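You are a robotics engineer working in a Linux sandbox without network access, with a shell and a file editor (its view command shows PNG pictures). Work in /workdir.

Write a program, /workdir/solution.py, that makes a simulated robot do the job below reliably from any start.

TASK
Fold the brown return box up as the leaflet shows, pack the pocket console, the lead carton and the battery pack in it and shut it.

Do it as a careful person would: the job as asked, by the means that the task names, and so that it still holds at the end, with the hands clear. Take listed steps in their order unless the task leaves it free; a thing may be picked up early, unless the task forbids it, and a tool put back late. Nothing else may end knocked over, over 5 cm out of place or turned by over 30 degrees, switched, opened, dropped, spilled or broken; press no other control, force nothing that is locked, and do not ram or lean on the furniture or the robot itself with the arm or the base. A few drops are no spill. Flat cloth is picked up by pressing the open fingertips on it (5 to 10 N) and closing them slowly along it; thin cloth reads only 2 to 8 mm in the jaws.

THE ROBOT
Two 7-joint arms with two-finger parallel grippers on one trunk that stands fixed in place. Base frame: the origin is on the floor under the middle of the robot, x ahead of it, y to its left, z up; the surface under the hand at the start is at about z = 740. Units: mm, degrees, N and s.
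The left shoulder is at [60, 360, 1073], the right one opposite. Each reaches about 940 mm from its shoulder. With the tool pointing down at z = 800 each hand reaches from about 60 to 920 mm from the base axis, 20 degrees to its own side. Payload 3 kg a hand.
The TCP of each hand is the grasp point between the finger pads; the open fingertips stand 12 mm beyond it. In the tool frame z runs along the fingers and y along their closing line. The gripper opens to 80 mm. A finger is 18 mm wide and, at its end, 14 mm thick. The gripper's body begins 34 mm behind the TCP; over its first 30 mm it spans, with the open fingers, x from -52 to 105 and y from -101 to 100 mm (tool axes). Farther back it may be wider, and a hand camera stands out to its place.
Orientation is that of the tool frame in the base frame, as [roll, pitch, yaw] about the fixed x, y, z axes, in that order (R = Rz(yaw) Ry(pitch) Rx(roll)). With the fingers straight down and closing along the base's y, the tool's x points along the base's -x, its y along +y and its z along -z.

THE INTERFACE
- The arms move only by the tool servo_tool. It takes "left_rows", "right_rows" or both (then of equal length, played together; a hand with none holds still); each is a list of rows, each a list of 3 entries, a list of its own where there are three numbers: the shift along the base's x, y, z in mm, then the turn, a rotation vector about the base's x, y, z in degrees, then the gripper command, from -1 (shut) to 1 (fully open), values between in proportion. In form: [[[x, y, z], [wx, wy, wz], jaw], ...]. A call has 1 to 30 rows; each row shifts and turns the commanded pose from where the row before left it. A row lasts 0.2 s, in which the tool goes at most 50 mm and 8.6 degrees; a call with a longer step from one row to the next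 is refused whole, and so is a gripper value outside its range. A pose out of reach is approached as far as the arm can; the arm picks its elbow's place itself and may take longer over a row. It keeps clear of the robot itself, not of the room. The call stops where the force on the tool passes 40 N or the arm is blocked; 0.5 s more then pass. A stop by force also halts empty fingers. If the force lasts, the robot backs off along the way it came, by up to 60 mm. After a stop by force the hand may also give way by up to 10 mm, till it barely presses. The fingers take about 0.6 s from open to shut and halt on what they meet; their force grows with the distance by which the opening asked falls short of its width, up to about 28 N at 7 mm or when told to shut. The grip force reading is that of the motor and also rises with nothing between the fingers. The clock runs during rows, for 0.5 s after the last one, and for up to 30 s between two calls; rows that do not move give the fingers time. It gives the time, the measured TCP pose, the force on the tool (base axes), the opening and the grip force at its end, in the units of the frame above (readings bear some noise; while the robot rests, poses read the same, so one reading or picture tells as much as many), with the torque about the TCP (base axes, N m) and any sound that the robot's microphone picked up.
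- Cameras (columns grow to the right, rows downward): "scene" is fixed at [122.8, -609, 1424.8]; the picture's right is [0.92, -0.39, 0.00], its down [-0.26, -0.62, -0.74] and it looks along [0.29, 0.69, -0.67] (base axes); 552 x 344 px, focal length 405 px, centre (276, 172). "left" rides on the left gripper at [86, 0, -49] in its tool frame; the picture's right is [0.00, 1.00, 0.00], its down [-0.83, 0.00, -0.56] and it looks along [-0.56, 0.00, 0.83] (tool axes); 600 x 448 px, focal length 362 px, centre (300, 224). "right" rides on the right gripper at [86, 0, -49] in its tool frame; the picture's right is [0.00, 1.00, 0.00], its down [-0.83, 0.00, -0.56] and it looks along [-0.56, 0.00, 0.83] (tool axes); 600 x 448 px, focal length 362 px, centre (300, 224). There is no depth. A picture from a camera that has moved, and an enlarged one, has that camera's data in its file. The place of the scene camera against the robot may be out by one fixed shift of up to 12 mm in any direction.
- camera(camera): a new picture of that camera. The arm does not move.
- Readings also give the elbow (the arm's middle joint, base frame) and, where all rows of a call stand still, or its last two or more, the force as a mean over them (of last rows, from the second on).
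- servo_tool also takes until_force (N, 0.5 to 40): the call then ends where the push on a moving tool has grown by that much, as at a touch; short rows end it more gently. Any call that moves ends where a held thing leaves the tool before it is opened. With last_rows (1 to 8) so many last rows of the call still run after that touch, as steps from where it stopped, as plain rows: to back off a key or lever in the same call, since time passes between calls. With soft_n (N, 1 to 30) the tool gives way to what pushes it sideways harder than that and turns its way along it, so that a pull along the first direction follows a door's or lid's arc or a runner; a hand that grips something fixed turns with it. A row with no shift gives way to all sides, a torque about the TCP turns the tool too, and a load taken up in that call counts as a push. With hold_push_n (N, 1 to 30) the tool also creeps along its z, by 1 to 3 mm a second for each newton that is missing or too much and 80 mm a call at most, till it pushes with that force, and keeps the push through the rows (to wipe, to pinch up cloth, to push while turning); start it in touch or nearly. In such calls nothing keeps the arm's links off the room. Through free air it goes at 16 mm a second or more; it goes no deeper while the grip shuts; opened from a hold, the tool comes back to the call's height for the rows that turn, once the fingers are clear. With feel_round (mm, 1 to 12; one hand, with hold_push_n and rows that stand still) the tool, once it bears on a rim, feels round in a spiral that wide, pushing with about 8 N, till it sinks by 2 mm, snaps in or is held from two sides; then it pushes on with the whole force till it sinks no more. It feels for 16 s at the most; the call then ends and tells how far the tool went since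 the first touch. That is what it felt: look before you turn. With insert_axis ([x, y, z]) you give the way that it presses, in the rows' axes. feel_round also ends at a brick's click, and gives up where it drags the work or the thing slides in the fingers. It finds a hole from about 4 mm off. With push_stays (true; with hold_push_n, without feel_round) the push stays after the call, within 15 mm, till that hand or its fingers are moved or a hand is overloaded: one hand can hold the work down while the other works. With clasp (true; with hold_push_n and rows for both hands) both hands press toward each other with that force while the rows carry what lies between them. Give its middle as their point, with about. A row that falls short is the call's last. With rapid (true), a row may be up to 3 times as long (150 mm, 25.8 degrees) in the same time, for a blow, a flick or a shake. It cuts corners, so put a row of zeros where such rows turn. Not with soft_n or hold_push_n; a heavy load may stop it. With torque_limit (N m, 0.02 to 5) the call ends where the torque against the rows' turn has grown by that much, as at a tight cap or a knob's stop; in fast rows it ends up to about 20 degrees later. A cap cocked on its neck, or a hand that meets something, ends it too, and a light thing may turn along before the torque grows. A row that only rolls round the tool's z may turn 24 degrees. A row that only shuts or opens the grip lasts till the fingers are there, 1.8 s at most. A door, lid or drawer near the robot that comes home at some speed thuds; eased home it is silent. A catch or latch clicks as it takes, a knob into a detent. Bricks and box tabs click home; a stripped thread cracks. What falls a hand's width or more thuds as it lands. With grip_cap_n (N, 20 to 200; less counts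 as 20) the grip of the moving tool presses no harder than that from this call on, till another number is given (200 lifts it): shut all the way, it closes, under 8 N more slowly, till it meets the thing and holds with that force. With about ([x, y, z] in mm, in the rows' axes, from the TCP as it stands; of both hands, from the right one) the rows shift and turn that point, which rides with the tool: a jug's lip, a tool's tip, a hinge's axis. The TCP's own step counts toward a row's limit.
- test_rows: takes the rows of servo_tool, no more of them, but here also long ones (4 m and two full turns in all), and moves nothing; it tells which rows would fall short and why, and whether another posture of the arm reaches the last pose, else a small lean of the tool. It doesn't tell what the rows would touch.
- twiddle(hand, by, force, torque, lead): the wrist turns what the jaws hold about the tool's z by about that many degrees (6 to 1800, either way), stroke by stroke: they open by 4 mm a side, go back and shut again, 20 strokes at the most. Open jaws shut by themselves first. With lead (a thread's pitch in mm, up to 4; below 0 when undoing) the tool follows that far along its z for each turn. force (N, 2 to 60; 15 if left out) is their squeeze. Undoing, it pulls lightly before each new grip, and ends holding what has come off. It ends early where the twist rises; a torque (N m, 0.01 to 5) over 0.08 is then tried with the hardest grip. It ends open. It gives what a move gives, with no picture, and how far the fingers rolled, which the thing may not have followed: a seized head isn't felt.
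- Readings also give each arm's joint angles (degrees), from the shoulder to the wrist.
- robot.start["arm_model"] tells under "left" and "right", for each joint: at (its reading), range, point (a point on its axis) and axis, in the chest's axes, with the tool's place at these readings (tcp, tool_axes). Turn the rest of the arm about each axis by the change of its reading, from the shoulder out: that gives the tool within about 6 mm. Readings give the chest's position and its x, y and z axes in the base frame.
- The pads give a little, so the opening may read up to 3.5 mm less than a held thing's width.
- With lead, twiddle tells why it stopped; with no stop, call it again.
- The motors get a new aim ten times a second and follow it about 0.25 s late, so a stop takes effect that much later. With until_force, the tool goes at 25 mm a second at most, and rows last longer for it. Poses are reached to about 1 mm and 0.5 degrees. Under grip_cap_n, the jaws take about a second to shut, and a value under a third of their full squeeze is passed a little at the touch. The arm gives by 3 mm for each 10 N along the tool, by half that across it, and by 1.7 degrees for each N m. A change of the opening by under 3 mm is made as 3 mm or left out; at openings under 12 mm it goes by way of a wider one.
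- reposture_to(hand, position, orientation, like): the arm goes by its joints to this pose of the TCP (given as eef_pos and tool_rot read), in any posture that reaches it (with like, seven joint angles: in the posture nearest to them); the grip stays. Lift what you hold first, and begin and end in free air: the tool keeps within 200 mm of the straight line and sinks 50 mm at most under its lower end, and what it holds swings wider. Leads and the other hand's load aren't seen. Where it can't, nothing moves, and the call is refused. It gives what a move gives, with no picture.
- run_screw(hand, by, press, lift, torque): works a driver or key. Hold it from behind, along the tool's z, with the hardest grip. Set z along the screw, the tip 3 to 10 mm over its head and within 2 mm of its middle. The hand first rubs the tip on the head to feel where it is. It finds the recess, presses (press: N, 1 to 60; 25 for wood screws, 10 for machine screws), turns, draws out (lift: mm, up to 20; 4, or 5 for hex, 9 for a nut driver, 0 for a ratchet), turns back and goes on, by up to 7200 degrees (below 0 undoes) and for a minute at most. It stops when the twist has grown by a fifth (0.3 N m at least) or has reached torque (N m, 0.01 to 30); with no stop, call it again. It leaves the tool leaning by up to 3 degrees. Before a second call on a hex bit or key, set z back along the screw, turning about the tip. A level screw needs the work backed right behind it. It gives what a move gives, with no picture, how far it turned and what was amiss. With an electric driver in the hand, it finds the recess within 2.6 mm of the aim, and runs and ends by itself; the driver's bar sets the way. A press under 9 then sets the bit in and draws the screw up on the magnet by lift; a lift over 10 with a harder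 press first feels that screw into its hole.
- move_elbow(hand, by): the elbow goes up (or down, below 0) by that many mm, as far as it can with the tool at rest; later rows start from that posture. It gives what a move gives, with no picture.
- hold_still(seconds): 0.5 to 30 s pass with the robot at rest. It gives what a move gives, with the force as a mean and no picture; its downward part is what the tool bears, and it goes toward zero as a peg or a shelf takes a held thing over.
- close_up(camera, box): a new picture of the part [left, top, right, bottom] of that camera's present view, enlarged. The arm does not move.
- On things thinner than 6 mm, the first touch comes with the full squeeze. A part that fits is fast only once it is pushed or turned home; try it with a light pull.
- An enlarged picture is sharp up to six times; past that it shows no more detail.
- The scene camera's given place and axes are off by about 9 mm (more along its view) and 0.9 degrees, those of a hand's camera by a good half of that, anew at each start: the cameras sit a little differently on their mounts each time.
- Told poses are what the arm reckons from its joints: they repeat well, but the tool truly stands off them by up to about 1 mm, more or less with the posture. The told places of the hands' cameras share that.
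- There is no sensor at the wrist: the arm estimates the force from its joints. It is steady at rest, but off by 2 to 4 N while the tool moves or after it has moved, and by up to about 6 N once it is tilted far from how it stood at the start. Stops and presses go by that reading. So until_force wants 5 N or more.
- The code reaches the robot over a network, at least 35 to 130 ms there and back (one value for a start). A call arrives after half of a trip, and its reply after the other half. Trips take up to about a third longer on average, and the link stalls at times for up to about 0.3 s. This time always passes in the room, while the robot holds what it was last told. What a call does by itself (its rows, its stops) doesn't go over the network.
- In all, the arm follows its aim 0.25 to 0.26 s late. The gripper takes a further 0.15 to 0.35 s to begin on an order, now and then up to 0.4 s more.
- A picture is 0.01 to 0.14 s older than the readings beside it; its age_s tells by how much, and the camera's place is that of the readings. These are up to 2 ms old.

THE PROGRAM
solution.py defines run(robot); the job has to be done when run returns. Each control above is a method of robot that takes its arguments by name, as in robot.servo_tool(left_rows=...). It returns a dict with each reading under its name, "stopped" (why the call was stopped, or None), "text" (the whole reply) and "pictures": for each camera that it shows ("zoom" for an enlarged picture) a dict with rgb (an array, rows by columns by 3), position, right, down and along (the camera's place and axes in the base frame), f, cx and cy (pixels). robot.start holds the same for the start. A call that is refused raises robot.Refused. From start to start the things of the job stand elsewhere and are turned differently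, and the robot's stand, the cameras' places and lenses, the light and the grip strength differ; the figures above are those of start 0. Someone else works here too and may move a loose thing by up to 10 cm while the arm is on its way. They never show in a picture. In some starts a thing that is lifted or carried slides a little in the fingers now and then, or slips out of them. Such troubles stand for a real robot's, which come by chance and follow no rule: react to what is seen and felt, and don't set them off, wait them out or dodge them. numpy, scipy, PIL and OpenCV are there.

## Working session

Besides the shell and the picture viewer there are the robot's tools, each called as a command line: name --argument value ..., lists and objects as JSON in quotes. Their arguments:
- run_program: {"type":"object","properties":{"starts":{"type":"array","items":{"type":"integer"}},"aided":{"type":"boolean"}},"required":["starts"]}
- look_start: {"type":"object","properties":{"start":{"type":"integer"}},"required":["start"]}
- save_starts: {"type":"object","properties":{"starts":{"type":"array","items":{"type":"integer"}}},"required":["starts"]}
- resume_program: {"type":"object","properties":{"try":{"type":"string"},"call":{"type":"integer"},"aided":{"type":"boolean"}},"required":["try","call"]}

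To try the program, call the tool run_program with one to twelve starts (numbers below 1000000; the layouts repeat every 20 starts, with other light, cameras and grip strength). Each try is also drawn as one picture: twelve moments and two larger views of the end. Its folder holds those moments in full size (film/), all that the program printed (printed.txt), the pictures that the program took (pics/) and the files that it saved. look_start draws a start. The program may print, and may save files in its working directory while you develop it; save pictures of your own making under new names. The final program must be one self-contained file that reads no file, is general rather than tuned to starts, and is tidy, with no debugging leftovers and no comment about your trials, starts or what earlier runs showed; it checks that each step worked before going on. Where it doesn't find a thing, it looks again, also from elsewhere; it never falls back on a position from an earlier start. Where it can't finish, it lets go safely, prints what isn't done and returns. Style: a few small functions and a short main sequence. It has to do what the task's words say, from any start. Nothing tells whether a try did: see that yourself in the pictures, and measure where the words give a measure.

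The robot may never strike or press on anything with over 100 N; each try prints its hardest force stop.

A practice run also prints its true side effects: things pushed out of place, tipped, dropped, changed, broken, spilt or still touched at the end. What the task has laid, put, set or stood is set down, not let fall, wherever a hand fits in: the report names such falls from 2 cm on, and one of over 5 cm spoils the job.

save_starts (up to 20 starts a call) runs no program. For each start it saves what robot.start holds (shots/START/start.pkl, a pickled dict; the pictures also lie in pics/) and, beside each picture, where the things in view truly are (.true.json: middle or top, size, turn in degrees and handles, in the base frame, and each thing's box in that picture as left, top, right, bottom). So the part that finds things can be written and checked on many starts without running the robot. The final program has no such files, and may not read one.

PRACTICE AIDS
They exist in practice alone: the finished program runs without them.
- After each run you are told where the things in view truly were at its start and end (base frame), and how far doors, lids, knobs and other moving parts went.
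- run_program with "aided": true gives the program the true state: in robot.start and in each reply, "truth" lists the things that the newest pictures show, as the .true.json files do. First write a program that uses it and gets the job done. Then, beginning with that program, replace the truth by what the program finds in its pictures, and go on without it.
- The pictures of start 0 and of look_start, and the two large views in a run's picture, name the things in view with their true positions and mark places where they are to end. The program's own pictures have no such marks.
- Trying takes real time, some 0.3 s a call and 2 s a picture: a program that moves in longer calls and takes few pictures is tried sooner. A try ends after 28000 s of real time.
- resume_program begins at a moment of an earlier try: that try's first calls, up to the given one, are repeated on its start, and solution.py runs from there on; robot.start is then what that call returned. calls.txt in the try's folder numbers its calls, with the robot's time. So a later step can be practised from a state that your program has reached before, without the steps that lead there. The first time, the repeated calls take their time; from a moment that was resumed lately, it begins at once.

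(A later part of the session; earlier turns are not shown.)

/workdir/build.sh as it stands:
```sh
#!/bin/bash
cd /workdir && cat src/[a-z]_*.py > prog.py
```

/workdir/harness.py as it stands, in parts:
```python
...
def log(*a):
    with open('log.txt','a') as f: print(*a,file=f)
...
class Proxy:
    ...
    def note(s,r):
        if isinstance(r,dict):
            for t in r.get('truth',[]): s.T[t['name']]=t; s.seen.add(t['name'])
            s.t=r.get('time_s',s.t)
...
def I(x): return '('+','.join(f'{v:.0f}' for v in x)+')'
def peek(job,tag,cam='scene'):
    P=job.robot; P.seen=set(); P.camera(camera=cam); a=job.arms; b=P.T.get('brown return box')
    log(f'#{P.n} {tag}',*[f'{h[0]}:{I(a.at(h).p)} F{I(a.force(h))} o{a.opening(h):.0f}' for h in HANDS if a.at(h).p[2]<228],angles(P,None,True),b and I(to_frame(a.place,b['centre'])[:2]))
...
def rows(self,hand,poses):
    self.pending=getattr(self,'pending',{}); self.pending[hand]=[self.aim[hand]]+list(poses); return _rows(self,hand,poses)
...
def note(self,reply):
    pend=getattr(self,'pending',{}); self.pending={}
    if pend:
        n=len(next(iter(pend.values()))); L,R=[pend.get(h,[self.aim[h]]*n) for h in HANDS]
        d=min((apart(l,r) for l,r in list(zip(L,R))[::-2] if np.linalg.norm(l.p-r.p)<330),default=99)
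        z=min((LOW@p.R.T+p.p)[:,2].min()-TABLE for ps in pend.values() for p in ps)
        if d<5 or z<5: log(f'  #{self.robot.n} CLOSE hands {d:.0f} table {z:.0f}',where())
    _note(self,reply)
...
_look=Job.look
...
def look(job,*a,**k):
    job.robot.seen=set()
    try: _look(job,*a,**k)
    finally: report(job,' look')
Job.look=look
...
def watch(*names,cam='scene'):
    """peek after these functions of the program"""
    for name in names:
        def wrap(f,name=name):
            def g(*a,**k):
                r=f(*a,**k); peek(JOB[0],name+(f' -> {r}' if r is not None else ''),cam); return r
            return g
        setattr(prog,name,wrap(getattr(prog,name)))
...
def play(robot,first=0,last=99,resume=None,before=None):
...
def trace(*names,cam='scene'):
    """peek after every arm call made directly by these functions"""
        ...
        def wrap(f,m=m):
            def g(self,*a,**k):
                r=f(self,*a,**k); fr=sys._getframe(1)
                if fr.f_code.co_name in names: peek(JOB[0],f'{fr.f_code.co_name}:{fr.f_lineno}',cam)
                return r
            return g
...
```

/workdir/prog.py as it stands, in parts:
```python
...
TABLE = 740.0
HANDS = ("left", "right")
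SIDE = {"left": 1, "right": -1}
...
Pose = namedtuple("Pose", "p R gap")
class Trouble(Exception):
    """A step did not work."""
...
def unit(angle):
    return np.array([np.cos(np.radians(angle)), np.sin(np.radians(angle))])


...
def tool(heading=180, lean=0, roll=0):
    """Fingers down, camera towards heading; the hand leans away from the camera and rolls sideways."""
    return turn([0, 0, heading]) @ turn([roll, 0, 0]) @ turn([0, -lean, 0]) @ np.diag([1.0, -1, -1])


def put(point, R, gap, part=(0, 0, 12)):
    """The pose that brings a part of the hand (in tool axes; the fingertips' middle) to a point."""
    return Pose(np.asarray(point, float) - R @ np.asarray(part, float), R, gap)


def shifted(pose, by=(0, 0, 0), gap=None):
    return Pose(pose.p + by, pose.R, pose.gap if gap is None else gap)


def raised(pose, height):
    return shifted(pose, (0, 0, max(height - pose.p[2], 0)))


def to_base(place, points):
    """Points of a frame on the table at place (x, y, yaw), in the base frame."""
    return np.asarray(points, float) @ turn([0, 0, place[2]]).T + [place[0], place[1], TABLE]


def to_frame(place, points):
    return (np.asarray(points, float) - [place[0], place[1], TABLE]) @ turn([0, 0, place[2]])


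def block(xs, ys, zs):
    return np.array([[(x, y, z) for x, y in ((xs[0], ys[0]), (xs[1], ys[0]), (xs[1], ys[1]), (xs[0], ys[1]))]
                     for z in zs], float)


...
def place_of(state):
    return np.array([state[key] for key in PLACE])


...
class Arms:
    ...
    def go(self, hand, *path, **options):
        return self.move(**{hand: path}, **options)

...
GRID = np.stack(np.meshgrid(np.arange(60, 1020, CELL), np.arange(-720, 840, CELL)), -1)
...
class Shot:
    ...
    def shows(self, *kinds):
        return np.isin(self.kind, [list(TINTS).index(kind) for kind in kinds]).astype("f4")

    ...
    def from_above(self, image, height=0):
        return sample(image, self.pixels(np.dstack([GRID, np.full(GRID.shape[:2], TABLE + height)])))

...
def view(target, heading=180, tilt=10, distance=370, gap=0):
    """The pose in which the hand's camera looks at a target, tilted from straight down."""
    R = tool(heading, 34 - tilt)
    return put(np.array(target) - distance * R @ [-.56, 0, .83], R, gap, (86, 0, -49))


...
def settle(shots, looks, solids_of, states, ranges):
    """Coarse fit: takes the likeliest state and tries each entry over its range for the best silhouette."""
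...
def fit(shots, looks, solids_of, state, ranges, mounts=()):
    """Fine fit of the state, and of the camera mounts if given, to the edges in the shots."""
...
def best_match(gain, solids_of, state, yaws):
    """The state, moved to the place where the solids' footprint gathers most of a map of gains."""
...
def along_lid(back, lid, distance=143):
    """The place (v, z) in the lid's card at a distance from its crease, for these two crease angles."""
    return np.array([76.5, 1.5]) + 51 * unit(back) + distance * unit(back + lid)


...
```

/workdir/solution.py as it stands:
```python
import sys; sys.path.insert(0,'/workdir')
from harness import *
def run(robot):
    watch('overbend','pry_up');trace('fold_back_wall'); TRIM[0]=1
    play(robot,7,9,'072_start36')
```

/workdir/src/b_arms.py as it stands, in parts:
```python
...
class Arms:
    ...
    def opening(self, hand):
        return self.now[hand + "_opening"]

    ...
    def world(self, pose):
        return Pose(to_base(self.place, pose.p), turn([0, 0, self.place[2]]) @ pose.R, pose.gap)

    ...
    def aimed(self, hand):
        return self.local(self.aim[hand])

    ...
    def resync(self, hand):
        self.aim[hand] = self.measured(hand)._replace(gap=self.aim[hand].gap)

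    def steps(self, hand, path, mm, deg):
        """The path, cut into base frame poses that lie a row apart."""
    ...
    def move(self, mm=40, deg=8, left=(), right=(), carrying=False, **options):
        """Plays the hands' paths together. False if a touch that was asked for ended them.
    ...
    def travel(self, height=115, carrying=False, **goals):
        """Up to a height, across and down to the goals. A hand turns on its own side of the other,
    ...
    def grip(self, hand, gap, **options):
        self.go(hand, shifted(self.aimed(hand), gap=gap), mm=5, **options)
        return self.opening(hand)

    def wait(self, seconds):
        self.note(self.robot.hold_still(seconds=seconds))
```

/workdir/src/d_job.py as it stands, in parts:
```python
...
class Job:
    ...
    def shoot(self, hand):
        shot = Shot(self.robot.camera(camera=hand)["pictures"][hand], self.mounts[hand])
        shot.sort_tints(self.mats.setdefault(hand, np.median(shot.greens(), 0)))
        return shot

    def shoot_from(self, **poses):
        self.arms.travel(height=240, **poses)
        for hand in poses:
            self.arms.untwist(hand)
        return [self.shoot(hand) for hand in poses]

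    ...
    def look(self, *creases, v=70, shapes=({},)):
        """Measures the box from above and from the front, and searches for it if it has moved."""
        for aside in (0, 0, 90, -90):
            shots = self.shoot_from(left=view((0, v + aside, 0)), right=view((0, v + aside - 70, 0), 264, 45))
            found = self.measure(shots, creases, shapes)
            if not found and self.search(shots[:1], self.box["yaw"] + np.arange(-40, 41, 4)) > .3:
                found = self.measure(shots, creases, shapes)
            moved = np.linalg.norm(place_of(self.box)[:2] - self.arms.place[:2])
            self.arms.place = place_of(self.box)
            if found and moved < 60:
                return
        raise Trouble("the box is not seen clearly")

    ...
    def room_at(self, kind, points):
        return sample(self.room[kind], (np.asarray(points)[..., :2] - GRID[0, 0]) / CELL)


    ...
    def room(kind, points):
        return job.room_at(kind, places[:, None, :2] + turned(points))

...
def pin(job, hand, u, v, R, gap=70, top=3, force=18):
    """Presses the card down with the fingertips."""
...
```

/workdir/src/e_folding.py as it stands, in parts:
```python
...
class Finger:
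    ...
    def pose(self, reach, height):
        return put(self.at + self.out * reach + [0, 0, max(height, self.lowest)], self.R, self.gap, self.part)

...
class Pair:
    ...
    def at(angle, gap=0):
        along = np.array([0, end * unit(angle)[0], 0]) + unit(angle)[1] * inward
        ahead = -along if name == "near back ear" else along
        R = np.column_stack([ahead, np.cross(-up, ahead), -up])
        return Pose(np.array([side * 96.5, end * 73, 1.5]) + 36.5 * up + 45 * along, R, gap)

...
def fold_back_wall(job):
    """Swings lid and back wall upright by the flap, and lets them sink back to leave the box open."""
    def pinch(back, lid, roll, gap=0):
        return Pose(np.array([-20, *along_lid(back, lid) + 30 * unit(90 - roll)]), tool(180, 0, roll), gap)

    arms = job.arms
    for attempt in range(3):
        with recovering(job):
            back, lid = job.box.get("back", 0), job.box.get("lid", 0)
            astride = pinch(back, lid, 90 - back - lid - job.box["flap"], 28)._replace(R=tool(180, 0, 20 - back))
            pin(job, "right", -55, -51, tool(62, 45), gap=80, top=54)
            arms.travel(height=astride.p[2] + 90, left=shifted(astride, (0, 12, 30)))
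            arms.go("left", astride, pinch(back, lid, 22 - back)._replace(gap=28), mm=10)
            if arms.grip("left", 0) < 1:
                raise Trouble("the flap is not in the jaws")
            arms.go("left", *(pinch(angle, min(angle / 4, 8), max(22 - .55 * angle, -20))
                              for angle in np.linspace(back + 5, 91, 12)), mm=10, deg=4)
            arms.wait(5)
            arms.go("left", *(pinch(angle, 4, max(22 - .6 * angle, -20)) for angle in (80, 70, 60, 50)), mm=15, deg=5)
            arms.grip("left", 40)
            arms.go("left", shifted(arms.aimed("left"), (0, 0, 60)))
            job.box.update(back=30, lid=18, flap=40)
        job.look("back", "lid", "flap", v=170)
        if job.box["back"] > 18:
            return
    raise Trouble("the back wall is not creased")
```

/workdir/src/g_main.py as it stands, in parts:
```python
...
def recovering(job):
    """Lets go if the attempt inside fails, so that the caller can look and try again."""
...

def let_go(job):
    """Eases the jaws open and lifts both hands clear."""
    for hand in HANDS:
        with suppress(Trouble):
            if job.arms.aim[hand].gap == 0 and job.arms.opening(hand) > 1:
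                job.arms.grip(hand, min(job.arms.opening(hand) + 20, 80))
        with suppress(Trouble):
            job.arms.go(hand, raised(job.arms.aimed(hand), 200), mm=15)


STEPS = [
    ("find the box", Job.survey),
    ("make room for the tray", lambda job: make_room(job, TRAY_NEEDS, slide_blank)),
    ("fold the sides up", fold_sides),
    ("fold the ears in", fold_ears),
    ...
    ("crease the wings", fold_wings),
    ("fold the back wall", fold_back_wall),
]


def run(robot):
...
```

```bash
cd /workdir; tail -8 runs/077_start36/calls.txt | cut -c1-330; cat runs/045_start5/solution.py | head -30; grep -h "" runs/045_start5/log.txt | cut -c1-200 | head -14
```

```text
329 672.4 s servo_tool
330 672.4 s camera
331 679.0 s servo_tool
332 681.5 s servo_tool
333 682.7 s servo_tool
334 683.5 s servo_tool
335 687.5 s servo_tool
336 688.6 s servo_tool
import sys; sys.path.insert(0,'/workdir')
from dev import *
def run(robot):
    b=Bot(robot); b.pic('right'); b.pic('scene'); b.T.setdefault('brown return box',dict(centre=[447,5,742],yaw=-5,tilt=0)); b.frame(); b.show('start')
    H=tool(62,45)
    mv(b,right=[here(b,'right',30),TP((-55,-51,130),H,jaw=1)]); pin(b,'right',-55,-51,H,jaw=1,z=54,d=7,up=30); b.show('pinned'); joints(b)
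    U=-20
    p0=flap_pose(0,0,37,0,u=U)[0]; R=tool(180,0,20)
    mv(b,left=[(p0+[0,25,90],R,-.3),(p0+[0,12,30],R,-.3)]); mv(b,mm=10,left=[(p0+[0,0,2],R,-.3)]); b.pic('scene'); b.show('astride')
    mv(b,left=[flap_pose(0,0,22,-1,u=U)]); b.hold(.5); b.pic('scene'); b.show('pinched')
    for A in ((5,10,15),(20,30),(40,50),(60,70),(80,86),(91,)):
        mv(b,mm=10,deg=4,left=[flap_pose(a,8*min(a/30,1),22-a*.55,-1,u=U) for a in A]); b.pic('scene'); b.show(f'bw{A[-1]}')
    b.hold(5); b.pic('scene'); b.show('held'); joints(b)
    mv(b,mm=15,deg=5,left=[flap_pose(a,4,22-a*.6,-1,u=U) for a in (80,70,60,50)]); b.show('back')
    mv(b,left=[here(b,'left',0,0)]); mv(b,left=[here(b,'left',60,0)]); b.pic('scene'); b.show('rest')
    mv(b,right=[here(b,'right',60)]); b.pic('scene'); b.pic('left'); b.pic('right'); b.show('end'); joints(b)
#2 start t=473.7 l:[ 91.5 211.8 120.4] F[ 0.5  2.  -1.4] o39.8 r:[-135.9  197.8  125.1] F[-0.1  1.9  2.3] o0.0 ebL=80 wL=85 wR=90 fl=53 | [447, 5, 742] y-5 t0
#5 pinned t=480.4 l:[ 91.5 212.1 120.4] F[-0.1  1.7 -0.9] o39.8 r:[-55.9 -52.5  68. ] F[-4.2  0.5 18.2] o79.5 ebL=80 wL=85 wR=90 fl=53 | [447, 5, 742] y-5 t0
   J [-42.7, 26.9, 53.8, 135.6, -3.1, 26.7, 95.5] [58.7, 16.8, -13.8, 145.5, 158.2, 28.7, 13.3]
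#8 astride t=486.4 l:[-20.5 287.7  28. ] F[-1.2  0.6 -0.7] o28.0 r:[-55.9 -52.3  67.8] F[-3.6 -0.2 18.6] o79.5 wL=85 wR=90 fl=53 | [447, 5, 742] y-5 t0
#11 pinched t=489.0 l:[-20.3 282.3  30.3] F[ 0.3  3.8 -1.9] o2.8 r:[-55.8 -52.1  67.7] F[-3.4 -0.4 17.7] o79.8 wL=85 wR=90 fl=68 | [447, 5, 742] y-5 t0
#13 bw15 t=491.7 l:[-20.8 267.7  90.6] F[-0.2  3.8 -1.4] o2.8 r:[-55.6 -52.2  67.7] F[-2.6 -1.5 18.7] o79.8 bw=11 lid=10 wL=85 wR=90 fl=56 | [447, 5, 742] y-5 t0
#15 bw30 t=494.1 l:[-20.6 236.5 144.2] F[-0.3  3.1 -1.9] o2.8 r:[-55.6 -52.9  68. ] F[-0.9 -3.1 19.6] o80.1 sL=90 ebL=81 bw=18 lid=22 wL=85 wR=90 fl=44 | [448.0, 5.0, 743.0] y-5.0 t1
#17 bw50 t=496.5 l:[-20.9 181.9 191.8] F[ 1.3  0.7 -4.3] o2.8 r:[-55.3 -53.9  68.8] F[-0.2 -5.5 22.9] o80.1 sL=89 ebL=81 wt=86 iw=93 bw=21 lid=40 wL=85 wR=90 fl=30 | [448.0, 7.0, 747.0] y-4.0 t4
#19 bw70 t=498.9 l:[-20.7 115.5 218.2] F[ 2.1  2.2 -6. ] o2.8 r:[-55.8 -54.7  69.7] F[-1.3 -6.2 26. ] o80.1 sL=89 ebL=84 wt=86 iw=93 bw=33 lid=50 wL=85 wR=90 fl=18 | [447.0, 8.0, 749.0] y-4.0 t5
#21 bw86 t=501.3 l:[-20.2  56.9 222.3] F[ 2.5  1.6 -1.7] o2.8 r:[-55.7 -51.9  68.6] F[-2.7  0.6 21.7] o80.1 sL=89 ebL=88 wt=86 iw=93 bw=63 lid=36 wL=85 wR=90 fl=13 | [447.0, 9.0, 746.0] y-4.0 t3
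#23 bw91 t=502.5 l:[-20.1  50.4 221.8] F[ 3.5  1.1 -1.6] o2.8 r:[-55.7 -51.8  68.6] F[-2.7  0.1 21.9] o80.1 sL=89 ebL=88 wt=86 iw=93 bw=66 lid=35 wL=85 wR=90 fl=13 | [447.0, 9.0, 745.0] y-4.0 t3
#25 held t=508.3 l:[-20.2  50.3 221.9] F[ 2.9  1.2 -1.5] o2.8 r:[-55.7 -52.   68.6] F[-2.6 -0.1 21.9] o80.1 sL=89 ebL=88 wt=86 iw=93 bw=66 lid=35 wL=85 wR=90 fl=13 | [447.0, 9.0, 745.0] y-4.0 t3
   J [-76.6, -11.4, 121.3, 127.1, -12.0, 64.1, 45.7] [58.1, 16.7, -13.4, 145.6, 157.0, 29.0, 14.7]
#26 back t=511.8 l:[-21.  199.1 187.2] F[-0.5 -1.9 -3. ] o2.8 r:[-55.4 -51.7  68.5] F[-1.4 -0.4 21.6] o80.1 sL=89 ebL=85 wt=86 iw=93 bw=36 lid=16 wL=85 wR=90 fl=41 | [448.0, 8.0, 745.0] y-5.0 t3
```

View /workdir/runs/077_start36/film.png

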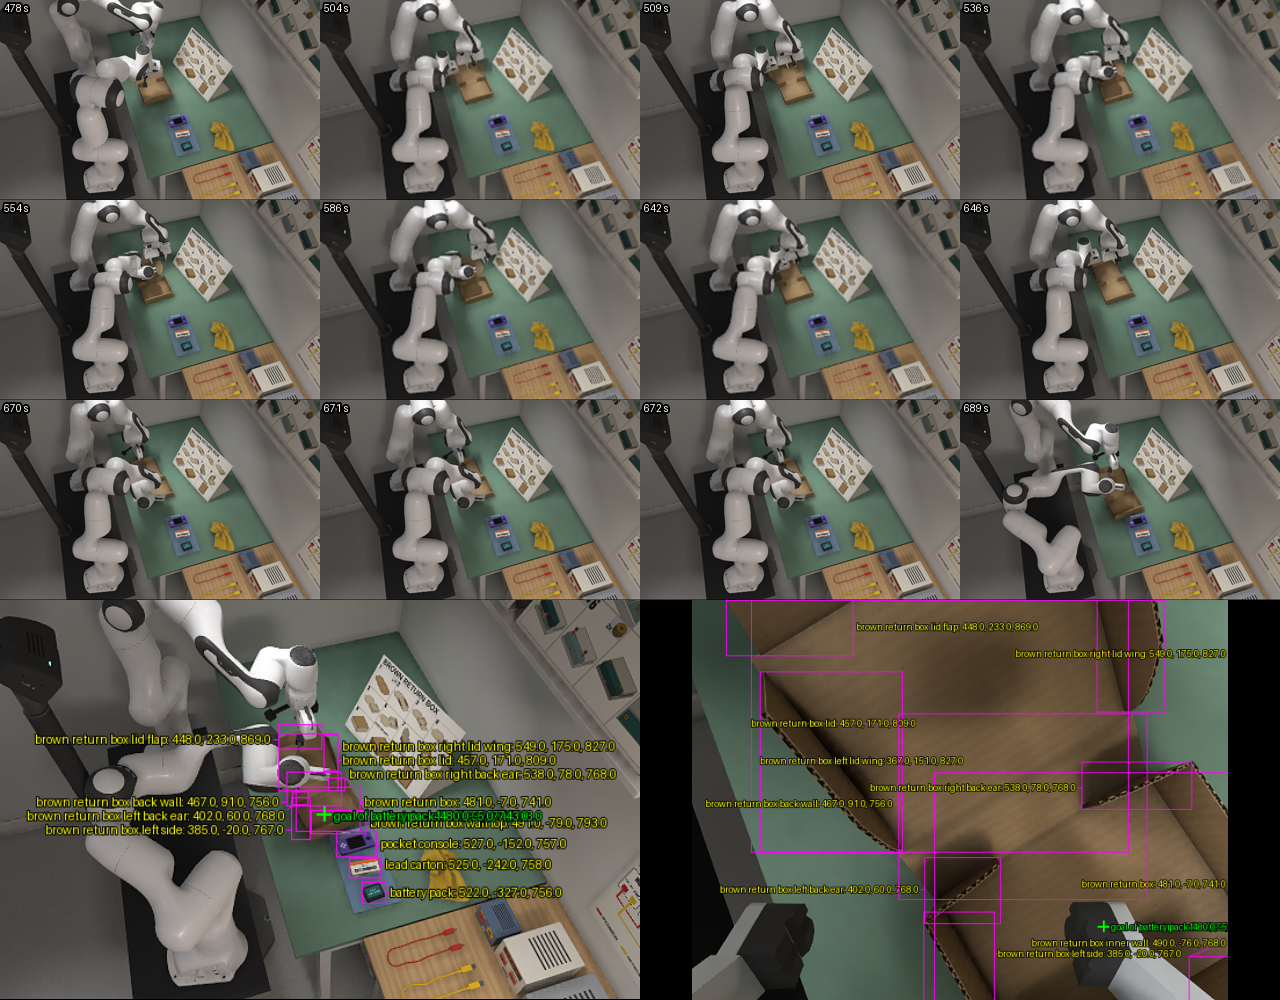

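```bash
cd /workdir; cat > solution.py <<'E'
import sys; sys.path.insert(0,'/workdir')
from harness import *
def run(robot):
    def test(job):
        a=job.arms
        for h in HANDS: a.resync(h)
        a.aim['left']=a.aim['left']._replace(gap=0)
        log(a.now['left_elbow'],a.now['right_elbow'],a.now['right_joint angles'])
        def pinch(back, lid, roll, gap=0):
            return Pose(np.array([-20, *along_lid(back, lid) + 30 * unit(90 - roll)]), tool(180, 0, roll), gap)
        path=[pinch(angle, min(angle / 4, 8), max(22 - .55 * angle, -20)) for angle in np.linspace(5, 91, 12)]
        keep=a.aim['left']
        log(robot.test_rows(left_rows=a.rows('left',[a.world(p) for p in path]))['text'][:900]); a.aim['left']=keep
        for p in path:
            r=robot.servo_tool(left_rows=a.rows('left',a.steps('left',[p],10,4))); a.note(r)
            peek(job,I(p.p)+str([l[:200] for l in r['text'].split('\n') if 'reach' in l or 'stopped in' in l])+I(r['left_elbow'])+I(r['right_elbow']))
            if r['stopped'] or 'reach' in r['text']: break
        a.robot.camera(camera='scene')
    play(robot,8,8,'077_start36',test)
E
```

```text
(no output)
```

resume_program --try "077_start36" --call 330 --aided true

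```text
start 36: the program ran to its end; ended at 689 s after 27 calls; force stops 0; side effects: parcel roll is still touched; parcel inner is still touched; parcel flap is still touched; parcel left side is still touched; picture: runs/078_start36/film.png
truly, at the start (base frame, mm): brown return box middle [474.0, 181.0, 741.0], turned 23.0 degrees; pocket console middle [527.0, -152.0, 757.0], turned -179.0 degrees; brown return box inside top [474.0, 182.0, 743.0], turned 23.0 degrees; lead carton middle [525.0, -242.0, 758.0], turned 174.0 degrees; battery pack middle [522.0, -327.0, 756.0], turned -176.0 degrees; order board middle [525.0, -232.0, 744.0], turned 178.0 degrees; brown return box right side middle [586.0, 229.0, 741.0], turned to 0.0 degrees (shut 90.0, open 0.0); brown return box front wall middle [515.0, 87.0, 741.0], turned to -0.0 degrees (shut 90.0, open 0.0); brown return box back wall middle [434.0, 274.0, 741.0], turned to -0.0 degrees (shut 90.0, open 0.0); brown return box wall top middle [527.0, 60.0, 741.0], turned to -0.0 degrees (shut 90.0, open 0.0); brown return box right back ear middle [546.0, 323.0, 741.0], turned to 0.0 degrees (shut 90.0, open 0.0); brown return box right front ear middle [627.0, 135.0, 741.0], turned to -0.0 degrees (shut 90.0, open 0.0); brown return box inner wall middle [538.0, 34.0, 741.0], turned to -0.0 degrees (shut 90.0, open 0.0); yellow cloth middle [749.0, -314.0, 766.0], its own corners [[750.0, -332.0, 741.0], [741.0, -208.0, 741.0], [727.0, -393.0, 755.0], [770.0, -427.0, 741.0]], 20% lying open; red power lead middle [576.0, -524.0, 743.0]; brown return box left back ear middle [322.0, 225.0, 741.0], turned to 0.0 degrees (shut 90.0, open 0.0)
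truly, at the end (base frame, mm): brown return box middle [461.0, 122.0, 741.0], turned 4.0 degrees; pocket console middle [527.0, -152.0, 757.0], turned -179.0 degrees; brown return box inside top [461.0, 124.0, 743.0], turned 4.0 degrees; lead carton middle [525.0, -242.0, 758.0], turned 174.0 degrees; battery pack middle [522.0, -327.0, 756.0], turned -176.0 degrees; brown return box lid flap middle [457.0, 178.0, 955.0], turned to 14.1 degrees (shut 90.0, open 0.0); brown return box left front ear middle [399.0, 44.0, 768.0], turned to 89.7 degrees (shut 90.0, open 0.0); brown return box wall top middle [467.0, 49.0, 793.0], turned to 81.6 degrees (shut 90.0, open 0.0); brown return box inner wall middle [467.0, 52.0, 768.0], turned to 97.6 degrees (shut 90.0, open 0.0); brown return box front wall middle [467.0, 45.0, 767.0], turned to 89.5 degrees (shut 90.0, open 0.0); brown return box left side middle [365.0, 115.0, 767.0], turned to 88.8 degrees (shut 90.0, open 0.0); brown return box lid middle [456.0, 193.0, 864.0], turned to 8.3 degrees (shut 90.0, open 0.0); brown return box left lid wing middle [366.0, 166.0, 865.0], turned to 91.7 degrees (shut 90.0, open 0.0); brown return box right front ear middle [535.0, 54.0, 768.0], turned to 89.6 degrees (shut 90.0, open 0.0); brown return box left back ear middle [388.0, 190.0, 768.0], turned to 89.4 degrees (shut 90.0, open 0.0); brown return box back wall middle [456.0, 199.0, 767.0], turned to 87.7 degrees (shut 90.0, open 0.0)
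truly, parts that move: brown return box right side turns from 90 (shut) to 0 (open) degrees: 0 at the start, 0 to 88.9 on the way, 88.9 at the end; brown return box front wall turns from 90 (shut) to 0 (open) degrees: -0 at the start, -0 to 89.6 on the way, 89.5 at the end; brown return box back wall turns from 90 (shut) to 0 (open) degrees: -0 at the start, -0 to 87.7 on the way, 87.7 at the end; brown return box wall top turns from 90 (shut) to 0 (open) degrees: -0 at the start, -0 to 81.6 on the way, 81.6 at the end; brown return box right back ear turns from 90 (shut) to 0 (open) degrees: 0 at the start, 0 to 83.3 on the way, 83.2 at the end; brown return box right front ear turns from 90 (shut) to 0 (open) degrees: -0 at the start, -0 to 89.6 on the way, 89.6 at the end; brown return box inner wall turns from 90 (shut) to 0 (open) degrees: -0 at the start, -0 to 98.6 on the way, 97.6 at the end; brown return box left back ear turns from 90 (shut) to 0 (open) degrees: 0 at the start, 0 to 89.4 on the way, 89.4 at the end
```

```bash
cd /workdir; ./l 900 70 | grep -v CLOSE; ./pm 1 1 1.6
```

```text
/workdir/runs/078_start36
[236.0, 317.9, 1345.1] [163.0, -171.1, 1317.8] [67.2, 27.0, -15.3, 128.7, 145.8, 24.5, 26.7]
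left hand would fall short: row 12 (row 12: the arm would meet the other arm; short by 11.0 mm and 0.0 degrees; no clear posture reaches the last pose from here; it does with the tool turned by [-15.0, -1.0, 0.0] degrees about the base axes)
#320 (-20,279,50)[](212,324,1360)(163,-171,1318) l:(-20,280,49) F(-1,1,1) o3 r:(-55,-52,67) F(-2,-2,26) o80 ns=89 nfe=90 ffe=90 nbe=82 front=90 top=81 inner=98 lid=3 nw=92 fw=90 flap=63 (-0,0)
#321 (-20,271,81)[](171,343,1380)(163,-171,1318) l:(-20,271,81) F(0,-0,-1) o3 r:(-55,-52,67) F(-3,-2,26) o80 lid=7 flap=58 (-0,0)
#322 (-20,259,111)[](129,376,1392)(163,-171,1318) l:(-20,259,110) F(1,-2,-1) o3 r:(-55,-51,67) F(-2,-2,26) o80 lid=11 flap=52 (-0,0)
#323 (-20,241,139)[](95,397,1396)(163,-171,1318) l:(-20,241,138) F(-0,-2,-4) o3 r:(-55,-51,67) F(-2,-3,26) o80 flap=46 (-0,0)
#324 (-20,221,161)[](74,399,1397)(163,-171,1318) l:(-20,221,162) F(-2,1,-1) o3 r:(-55,-52,67) F(-2,-2,26) o80 flap=43 (-0,0)
#325 (-20,200,180)[](63,396,1398)(163,-171,1318) l:(-19,200,180) F(1,0,-4) o3 r:(-55,-52,68) F(-1,-2,26) o80 nbe=85 flap=39 (-0,0)
#326 (-20,176,195)[](61,390,1398)(163,-171,1318) l:(-20,177,195) F(1,2,-3) o3 r:(-55,-51,67) F(-2,-1,26) o80 flap=36 (-0,0)
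#327 (-20,151,207)[](64,381,1399)(163,-171,1318) l:(-20,151,207) F(-1,1,-2) o3 r:(-55,-51,67) F(-1,0,25) o80 flap=32 (-0,0)
#328 (-20,124,216)[](73,369,1399)(163,-170,1318) l:(-20,124,215) F(-0,1,-0) o3 r:(-54,-51,67) F(-1,-0,25) o80 nbe=88 flap=29 (-0,0)
#329 (-20,96,221)[](87,353,1398)(164,-171,1318) l:(-20,96,221) F(1,3,-2) o3 r:(-54,-51,67) F(-1,-1,26) o80 flap=26 (-0,0)
#330 (-20,69,223)[](97,342,1397)(163,-171,1318) l:(-20,69,223) F(-1,2,-2) o3 r:(-54,-51,67) F(-1,-0,25) o80 back=83 lid=8 flap=19 (-0,0)
#331 (-20,43,222)['left hand out of reach, approached as far as the arm can: row 3 (row 3: the arm would meet the other arm; short by 9.0 mm and 0.0 degrees)'](103,336,1396)(163,-171,1318) l:(-20,54,222) F(-1,3,0) o3 r:(-54,-51,67) F(-1,-0,25) o80 back=88 flap=14 (-0,0)
== 8 end at call 332
```

View /workdir/tmp/m.png

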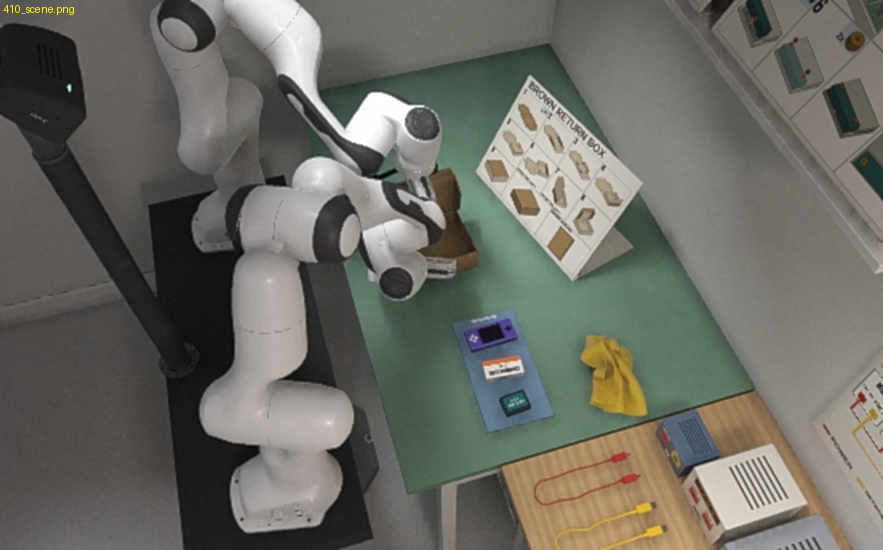

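```bash
cd /workdir; grep -n -A12 "def chain" dev.py; cut -c1-230 runs/049_start5/log.txt | sed 's/sL=[0-9]* //; s/sR=[0-9]* //; s/ef[LR]=[0-9]* //g; s/eb[LR]=[0-9]* //g; s/fw=[0-9]* //; s/wt=[0-9]* //; s/iw=[0-9]* //; s/t=[0-9.]* //'
```

```text
165:def chain(bw,lid,fl=None,s=143,r=20):
166-    """point on the outer face of the lid (s from its hinge) or of the flap (r from its hinge)"""
167-    p=np.array([76.5,1.5])+51*np.array(cs(bw))+s*np.array(cs(bw+lid)); a=bw+lid
168-    if fl is not None: a+=fl; p=p+r*np.array(cs(a))
169-    return p+1.5*np.array(cs(a-90))
170-def flap_pose(bw,lid,roll,jaw,r=30,u=0):
171-    p=np.array([76.5,1.5])+51*np.array(cs(bw))+143*np.array(cs(bw+lid))+r*np.array(cs(90-roll))
172-    return np.array([u,*p]),tool(180,0,roll),jaw
173-import itertools
174-PARTS={'body':((-22,22),(-102,102),(-100,-34)),'block':((-52,-22),(-30,30),(-90,-49)),'cam':((68,104),(-15,15),(-67,-31))}
175-CORN={k:np.array(list(itertools.product(*v)),float) for k,v in PARTS.items()}
176-_mv=mv
177-def mv(b,mm=30,deg=6,kw={},**paths):
#1 start l:[-21.6 200.  247.6] F[ 0.1  1.5 -0.1] o39.8 r:[-56.9 -53.1 121.7] F[1.3 0.8 2.4] o80.1 bw=30 lid=18 wL=85 wR=90 fl=41 | [448.0, 5.0, 741.0] y-5.0 t0
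#4 pinned l:[-21.9 200.  247.8] F[ 1.1  2.5 -0.4] o39.8 r:[ 11.9 -80.1  65.9] F[ 0.1 -0.7 22.1] o59.9 bw=30 lid=18 wL=85 wR=90 fl=41 | [448.0, 5.0, 741.0] y-5.0 t0
#7 up l:[-11.2  96.5 170.2] F[-1.2  2.3 -0.7] o0.0 r:[ 11.9 -80.1  65.9] F[ 2.3  0.3 24.1] o59.9 bw=61 lid=40 wL=85 wR=90 fl=39 | [448.0, 5.0, 742.0] y-4.0 t0
#9 slid l:[-10.7 134.5  89.1] F[-2.1  2.2 -0.8] o80.1 r:[ 11.9 -80.1  65.9] F[ 3.   0.2 23.5] o59.9 bw=60 lid=43 wL=85 wR=90 fl=39 | [448.0, 5.0, 741.0] y-4.0 t0
#11 close(78, 36, 44) l:[-10.8 102.8  96.5] F[-1.   2.8 -1.5] o79.8 r:[ 11.9 -80.1  65.9] F[ 2.7 -0.1 23.7] o59.9 bw=74 lid=42 wL=85 wR=90 fl=39 | [448.0, 5.0, 742.0] y-4.0 t0
#13 close(90, 38, 42) l:[-10.5  76.1  89.4] F[-1.   2.5 -0.3] o80.1 r:[ 11.9 -80.1  65.9] F[ 2.6  0.  23.4] o59.9 bw=86 lid=45 wL=85 wR=90 fl=39 | [448.0, 5.0, 741.0] y-4.0 t0
#15 close(91, 48, 38) l:[-10.9  65.3  83.6] F[0.2 1.8 0.4] o80.1 r:[ 11.9 -80.1  65.9] F[ 2.7 -0.2 23.5] o59.9 bw=90 lid=49 wL=86 wR=90 fl=39 | [448.0, 5.0, 741.0] y-4.0 t0
#17 close(91, 58, 35) l:[-10.7  58.5  74.7] F[-0.   2.8  0.6] o79.8 r:[ 12.  -80.1  65.9] F[ 3.   0.9 23.2] o59.9 bw=90 lid=59 wL=87 wR=90 fl=39 | [448.0, 5.0, 741.0] y-4.0 t0
#19 straddle l:[-10.2  52.3  75.2] F[-0.3  5.1  1.2] o80.1 r:[ 11.9 -80.   65.9] F[ 3.   0.7 23.6] o59.9 bw=90 lid=62 wL=87 wR=90 fl=39 | [447.0, 5.0, 741.0] y-4.0 t0
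   J [57.8, 20.4, -22.7, 138.5, 88.6, 36.1, -48.1] [37.3, 29.1, -18.2, 141.0, 112.7, 74.2, 14.4]
#21 unpinned l:[-10.7  51.1  75. ] F[-0.6  2.4  0.8] o80.1 r:[  9.9 -99.2 134.4] F[2.6 1.4 2.1] o59.9 bw=90 lid=61 wL=87 wR=90 fl=39 | [447.0, 1.0, 741.0] y-4.0 t0
#23 flap45 l:[-10.6  51.6  74.7] F[-0.5  3.9  0. ] o80.1 r:[  9.5 -81.7 113.1] F[ 0.1 -0.8  5.3] o60.2 bw=90 lid=63 wL=87 wR=90 fl=66 | [447.0, 4.0, 741.0] y-5.0 t0
#25 flap70 l:[-10.7  51.3  74.6] F[-1.2  3.4  0.2] o80.1 r:[  9.4 -84.4 101.8] F[1.8 1.2 4.8] o59.9 bw=90 lid=66 wL=87 wR=90 fl=67 | [447.0, 4.0, 742.0] y-5.0 t0
#27 flap90 l:[-10.5  52.   74.6] F[-1.2  5.  -0.5] o80.1 r:[  9.7 -79.3  96.4] F[ 3.  -2.1  5.3] o60.2 bw=89 lid=68 wL=87 wR=90 fl=78 | [447.0, 5.0, 741.0] y-5.0 t0
#29 flap108 l:[-10.2  53.9  74.2] F[-0.8  8.2 -1.7] o80.1 r:[ 10.1 -73.6  94. ] F[ 0.6 -5.9  7.5] o59.9 bw=84 lid=69 wL=87 wR=90 fl=97 | [447.0, 3.0, 741.0] y-5.0 t0
#31 both68 l:[-10.   50.1  73.3] F[-0.5  6.  -1.1] o80.1 r:[  9.  -75.5  79.1] F[ 0.7 -3.3  4.5] o59.9 bw=85 lid=72 wL=87 wR=90 fl=103 | [447.0, 2.0, 741.0] y-5.0 t0
#33 both73 l:[-10.5  47.   71. ] F[-1.5  6.1  2.9] o80.1 r:[  9.2 -77.9  72.3] F[ 1.1 -1.4  4.9] o59.9 bw=86 lid=76 wL=88 wR=90 fl=102 | [447.0, 2.0, 741.0] y-5.0 t0
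#35 both77 l:[-10.3  45.8  68.6] F[-0.8  6.2  1.4] o80.1 r:[  9.8 -80.1  69.7] F[-0.3 -1.7  4.8] o59.9 bw=86 lid=80 wL=88 wR=90 fl=95 | [447.0, 3.0, 741.0] y-5.0 t0
#37 let go l:[-10.6  44.3  68.3] F[-0.9  2.9  0.7] o80.1 r:[   9.8 -124.    90.3] F[1.1 1.6 2.6] o59.9 bw=86 lid=80 wL=88 wR=90 fl=93 | [446.0, 1.0, 741.0] y-5.0 t0
#39 lid82 l:[-10.3  42.3  66. ] F[-0.6  2.   2.1] o80.1 r:[   9.7 -123.9   90.1] F[1.  1.9 2.5] o59.9 bw=87 lid=84 wL=88 wR=90 fl=92 | [447.0, 0.0, 741.0] y-5.0 t0
#41 lid86 l:[-10.3  41.3  63.1] F[-0.3  0.7  1.6] o80.1 r:[   9.7 -123.9   90.1] F[1.3 1.7 2.6] o59.9 bw=87 lid=88 wL=88 wR=90 fl=90 | [447.0, 0.0, 741.0] y-5.0 t0
#43 lid89 l:[-10.5  39.9  61.2] F[-0.8  1.3  1.8] o80.1 r:[   9.6 -123.9   90.1] F[1.  1.8 2.7] o59.9 bw=87 lid=91 wL=88 wR=90 fl=88 | [447.0, 0.0, 741.0] y-5.0 t0
#45 lid91 l:[-10.3  39.   60.7] F[1.3 2.1 1.7] o80.1 r:[   9.7 -123.8   90.1] F[1.2 1.8 2.6] o59.9 bw=88 lid=92 wL=88 wR=90 fl=87 | [447.0, -1.0, 741.0] y-5.0 t0
#47 lid93 l:[-10.1  39.   59.4] F[0.4 1.9 2.9] o79.8 r:[   9.7 -123.8   90.2] F[1.1 1.8 2.5] o59.9 bw=88 lid=94 wL=88 wR=90 fl=86 | [447.0, -1.0, 741.0] y-5.0 t0
#49 eased l:[-9.4 42.8 67. ] F[-0.7  0.9 -0.8] o80.1 r:[   9.7 -123.8   90.2] F[0.1 0.7 3.1] o59.9 bw=88 lid=94 wL=88 wR=90 fl=85 | [447.0, -1.0, 742.0] y-5.0 t0
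#54 end l:[-10.   58.5 175.8] F[-1.2  0.2 -1.5] o80.1 r:[   9.7 -123.8   90.1] F[0.3 0.7 2.8] o59.9 bw=88 lid=94 wL=88 wR=90 fl=85 | [447.0, -1.0, 742.0] y-5.0 t0
```

```bash
cd /workdir; python3 - <<'E'
p='src/e_folding.py'; s=open(p).read()
s=s.replace("""            arms.go("left", *(pinch(angle, min(angle / 4, 8), max(22 - .55 * angle, -20))
                              for angle in np.linspace(back + 5, 91, 12)), mm=10, deg=4)
            arms.wait(5)
            arms.go("left", *(pinch(angle, 4, max(22 - .6 * angle, -20)) for angle in (80, 70, 60, 50)), mm=15, deg=5)
""","""            swing = [pinch(angle, min(angle / 4, 8), max(22 - .55 * angle, -12)) for angle in np.linspace(back + 5, 85, 12)]
            arms.go("left", *swing[:-2], mm=10, deg=4)
            with suppress(Trouble):
                arms.go("left", *swing[-2:], mm=10, deg=4)
            arms.wait(5)
            arms.go("left", *(pinch(angle, 4, max(22 - .6 * angle, -12)) for angle in (70, 60, 50)), mm=15, deg=5)
""")
s=s.replace("""        if job.box["back"] > 18:
""","""        if job.box["back"] > 15 and job.box["back"] + job.box["lid"] > 30:
""")
open(p,'w').write(s)
p='src/d_job.py'; s=open(p).read()
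s=s.replace('''        """Measures the box from above and from the front, and searches for it if it has moved."""''','''        """Measures the box from above and from the front, and searches for it if it has moved. Gives the shots."""''')
s=s.replace("""            if found and moved < 60:
                return
""","""            if found and moved < 60:
                return shots
""")
open(p,'w').write(s)
p='src/g_main.py'; s=open(p).read()
a=s.index('def let_go'); b=s.index('STEPS = [')
s=s[:a]+'''def let_go(job):
    """Eases the jaws open and takes the hands up and apart, the higher one first."""
    arms = job.arms
    for hand in sorted(HANDS, key=lambda hand: -arms.at(hand).p[2]):
        with suppress(Trouble):
            if arms.aim[hand].gap == 0 and arms.opening(hand) > 1:
                arms.grip(hand, min(arms.opening(hand) + 12, 80))
        with suppress(Trouble):
            up = raised(shifted(arms.aimed(hand), (0, 0, 50)), 150)
            arms.go(hand, up, mm=15)
            arms.go(hand, shifted(up, (0, SIDE[hand] * 100, 30)))


'''+s[b:]
s=s.replace('''    ("fold the back wall", fold_back_wall),
''','''    ("fold the back wall", fold_back_wall),
    ("pack the console, the carton and the battery", pack),
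    ("shut the lid", shut),
''')
open(p,'w').write(s)
open('src/f_packing.py','w').write('''# ---------------------------------------------------------------- packing

Item = namedtuple("Item", "name size tint slot squeeze")
ITEMS = [Item("pocket console", (112, 54, 18), "purple", (-38, 2, 270), 200),
         Item("lead carton", (85, 42, 20), "orange", (39, 31, 180), 20),
         Item("battery pack", (58, 44, 17), "teal", (37, -26, 270), 200)]
TIP_HEIGHT = 6.5


def item_solids(item, state):
    length, width, height = item.size
    floor = state.get("floor", 0)
    return [to_base(place_of(state), block((-length / 2, length / 2), (-width / 2, width / 2), (floor, floor + height)))]


def locate(job, item, shot):
    """The item's place, and the height of what it lies on, if the shot shows it."""
    def solids_of(state):
        return item_solids(item, state)

    thing = 1 - shot.shows("mat", "board", "card")
    foreign = shot.shows(*{"purple", "orange", "teal", "yellow", "red"} - {item.tint})
    gain = shot.from_above(3 * shot.shows(item.tint) + 1.5 * thing - 1 - 2 * foreign, item.size[2] + 4)
    state, score = best_match(gain, solids_of, {}, range(0, 180, 6))
    spot = to_base(place_of(state), (0, 0, 0))
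    on_card = (abs(to_frame(job.arms.place, spot)[:2]) < 90).all()
    state["floor"] = 3 if on_card else 8 * (job.room_at("board", [spot]).item() < 0)
    looks, ranges = [(cv2.blur(thing, (3, 3)), thing, 1 - thing)], dict(x=10, y=10, yaw=8)
    state, support = fit([shot], looks, solids_of, settle([shot], looks, solids_of, [state], ranges), ranges)
    return state if score > .8 and support > 15 else None


def find(job, item):
    """Looks for the item on the order board, then around the box, then all over the table."""
    board = GRID.reshape(-1, 2)[job.room["board"].argmin()]
    beside = [job.arms.place[:2] + (0, y) for y in (-100, 150)]
    for spot in (board, *beside, (480, -320), (700, -250), (700, 50)):
        hand = "left" if spot[1] > 150 else "right"
        with recovering(job):
            shot, = job.shoot_from(**{hand: view(to_frame(job.arms.place, (*spot, TABLE)), tilt=20)})
            state = locate(job, item, shot)
            if state:
                return state
    raise Trouble(f"the {item.name} is not found")


def pick(job, item, state):
    """Takes the item across its width, after a last look from just above it. Gives the pose of the grasp."""
    arms, width = job.arms, item.size[1]
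    for approach in range(4):
        middle = to_frame(arms.place, to_base(place_of(state), (0, 0, state["floor"] + TIP_HEIGHT)))
        heading = 135 + (state["yaw"] - arms.place[2] - 135) % 180
        grasp = put(middle, tool(heading), width + (10 if state["floor"] == 3 else 18))
        if approach and np.linalg.norm(grasp.p[:2] - arms.at("right").p[:2]) < 10:
            break
        arms.travel(height=130, right=raised(grasp, 85))
        state = locate(job, item, job.shoot("right")) or find(job, item)
    arms.go("right", raised(grasp, 48), mm=15)
    if not arms.go("right", grasp, mm=5, until_force=9):
        raise Trouble(f"the fingers met something beside the {item.name}")
    if abs(arms.grip("right", 0, grip_cap_n=item.squeeze) - width + 1) > 4:
        raise Trouble(f"the {item.name} is not in the jaws")
    return grasp


def set_down(arms, item, pose):
    """Carries the item over a pose and lowers it. Lets go only if it has come down onto that floor."""
    arms.travel(height=84, carrying=True, right=raised(shifted(pose, gap=0), 84))
    if arms.opening("right") < item.size[1] - 8:
        raise Trouble(f"the {item.name} has slipped out")
    arms.go("right", shifted(pose, (0, 0, -2), 0), mm=5, carrying=True, until_force=8)
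    if arms.at("right").p[2] > pose.p[2] + 12:
        return False
    arms.grip("right", item.size[1] + 8, grip_cap_n=200)
    arms.go("right", raised(arms.aimed("right"), 84), mm=12)
    return True


def is_packed(job, item, shot):
    state = locate(job, item, shot)
    corners = state and to_frame(job.arms.place, item_solids(item, state)[0][0])
    return bool(state) and (abs(corners[:, :2] - (0, 4)) < (88, 67)).all()


def pack(job):
    for attempt in range(9):
        shot = job.look(v=30)[0]
        missing = [item for item in ITEMS if not is_packed(job, item, shot)]
        if not missing:
            return
        item = missing[0]
        state = find(job, item)
        with recovering(job):
            grasp = pick(job, item, state)
            if not set_down(job.arms, item, put((*item.slot[:2], 3 + TIP_HEIGHT), tool(item.slot[2]), 0)):
                set_down(job.arms, item, grasp)
    raise Trouble("not all three things lie in the box")


# ---------------------------------------------------------------- shutting

def on_lid(back, lid, distance, roll, gap=0):
    """The left hand with the back of a fingertip on the outer face of the lid."""
    return put((-10, *along_lid(back, lid, distance) + 1.5 * unit(back + lid - 90)), tool(180, 0, roll), gap, (0, -14 - gap / 2, 12))


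def over_hinge(ajar):
    """The left hand's open fingers on the back wall and on the lid, which they keep so far ajar."""
    cos, sin = unit(ajar)
    roll = ajar + np.degrees(np.arcsin((1.5 - 1.5 * sin + 10.5 * cos) / 80))
    return put((-10, 78, 42), tool(180, 0, roll), 80, (0, 40, 12))


def in_front(v, z, lean=55, edge=9):
    return put((10, v, z), tool(90, lean), 60, (edge, 0, 12))


def on_flap(lid, flap, distance):
    angle = 90 + lid + flap
    return in_front(*along_lid(90, lid) + distance * unit(angle) + 1.5 * unit(angle - 90))


def swing_lid_over(job):
    """Pushes lid and back wall up from behind, till the left hand holds the lid ajar over the box."""
    arms, back, lid = job.arms, job.box["back"], job.box["lid"]
    pin(job, "right", 10, -73, tool(90, 70), gap=60, top=54)
    stages = [(back - 4, lid, 62)] * int(back + lid < 95)
    stages += [stage for stage in ((40, 22, 58), (52, 28, 52)) if sum(stage[:2]) > back + lid] + [(64, 36, 45)]
    first, *rest = [raised(on_lid(back, lid, 126, roll), 90) for back, lid, roll in stages]
    arms.travel(height=260, left=shifted(first, (0, 57, 40)))
    arms.go("left", first, mm=25)
    arms.go("left", *rest, mm=8, deg=3)
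    arms.go("left", *(on_lid(64, 36, distance, 45, gap) for distance, gap in ((120, 20), (112, 40), (100, 60), (85, 80), (72, 80))), mm=5)
    arms.go("left", *(on_lid(back, lid, 80, roll, 80) for back, lid, roll in (
        (78, 36, 44), (90, 38, 42), (91, 48, 38), (91, 58, 35))), over_hinge(27), mm=5, deg=3)


def tuck_flap(arms):
    """Bends the flap under with the right hand and lowers the lid, so that the flap goes in behind the front wall."""
    arms.go("right", in_front(-76, 60, 70, -9), in_front(-125, 62, 70, -9), in_front(-125, 135), in_front(-85, 135), mm=30, deg=6)
    arms.go("right", on_flap(63, 45, 16), *(on_flap(63, flap, 24) for flap in (70, 90, 108)), mm=6)
    for lid, flap, distance in ((68, 108, 26), (73, 106, 22), (77, 103, 15)):
        arms.move(mm=4, deg=1, left=[over_hinge(90 - lid)], right=[on_flap(lid, flap, distance)])
    arms.go("right", shifted(arms.aimed("right"), (0, -15, 3)), in_front(-110, 90), mm=5)
    arms.go("left", *map(over_hinge, (8, 4, 1, -1, -3)), mm=3, deg=1)
    arms.go("left", over_hinge(10), mm=4, deg=2)
    arms.go("left", *(shifted(arms.aimed("left"), by) for by in ((0, 10, 5), (0, 15, 110))), mm=10)


def shut(job):
    shapes = [dict(back=back, lid=lid, flap=flap) for back, lid, flap in ((89, 91, 88), (70, 55, 60), (45, 35, 55))]
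    for attempt in range(3):
        with recovering(job):
            swing_lid_over(job)
            tuck_flap(job.arms)
        job.look("back", "lid", v=20, shapes=shapes)
        if job.box["back"] > 80 and job.box["back"] + job.box["lid"] > 176:
            return
    raise Trouble("the lid does not stay shut")


''')
p='harness.py'; s=open(p).read()
s=s.replace("    try: _look(job,*a,**k)\n","    try: return _look(job,*a,**k)\n")
s+='''
_locate=prog.locate
def locate(job,item,shot):
    st=_locate(job,item,shot); t=job.robot.T.get(item.name)
    if LOCATE[0] or not st and shot.picture['position'][2]<TABLE+200:
        log(f'  #{job.robot.n} locate {item.name[:7]}',st and (I(to_frame(job.arms.place,to_base(place_of(st),(0,0,0)))[:2]),round(st['yaw']-job.arms.place[2]),st['floor']),
            st and t and np.array([st['x']-t['centre'][0],st['y']-t['centre'][1],wrap(st['yaw']-t['yaw'],180)]))
    return st
prog.locate=locate; LOCATE=[0]
'''
open(p,'w').write(s)
E
./build.sh
cat > solution.py <<'E'
import sys; sys.path.insert(0,'/workdir')
from harness import *
def run(robot):
    watch('pick','set_down') if 0 else 0; trace('set_down','tuck_flap','swing_lid_over'); LOCATE[0]=1
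    play(robot,8,11,'077_start36')
E
```

```text
(no output)
```

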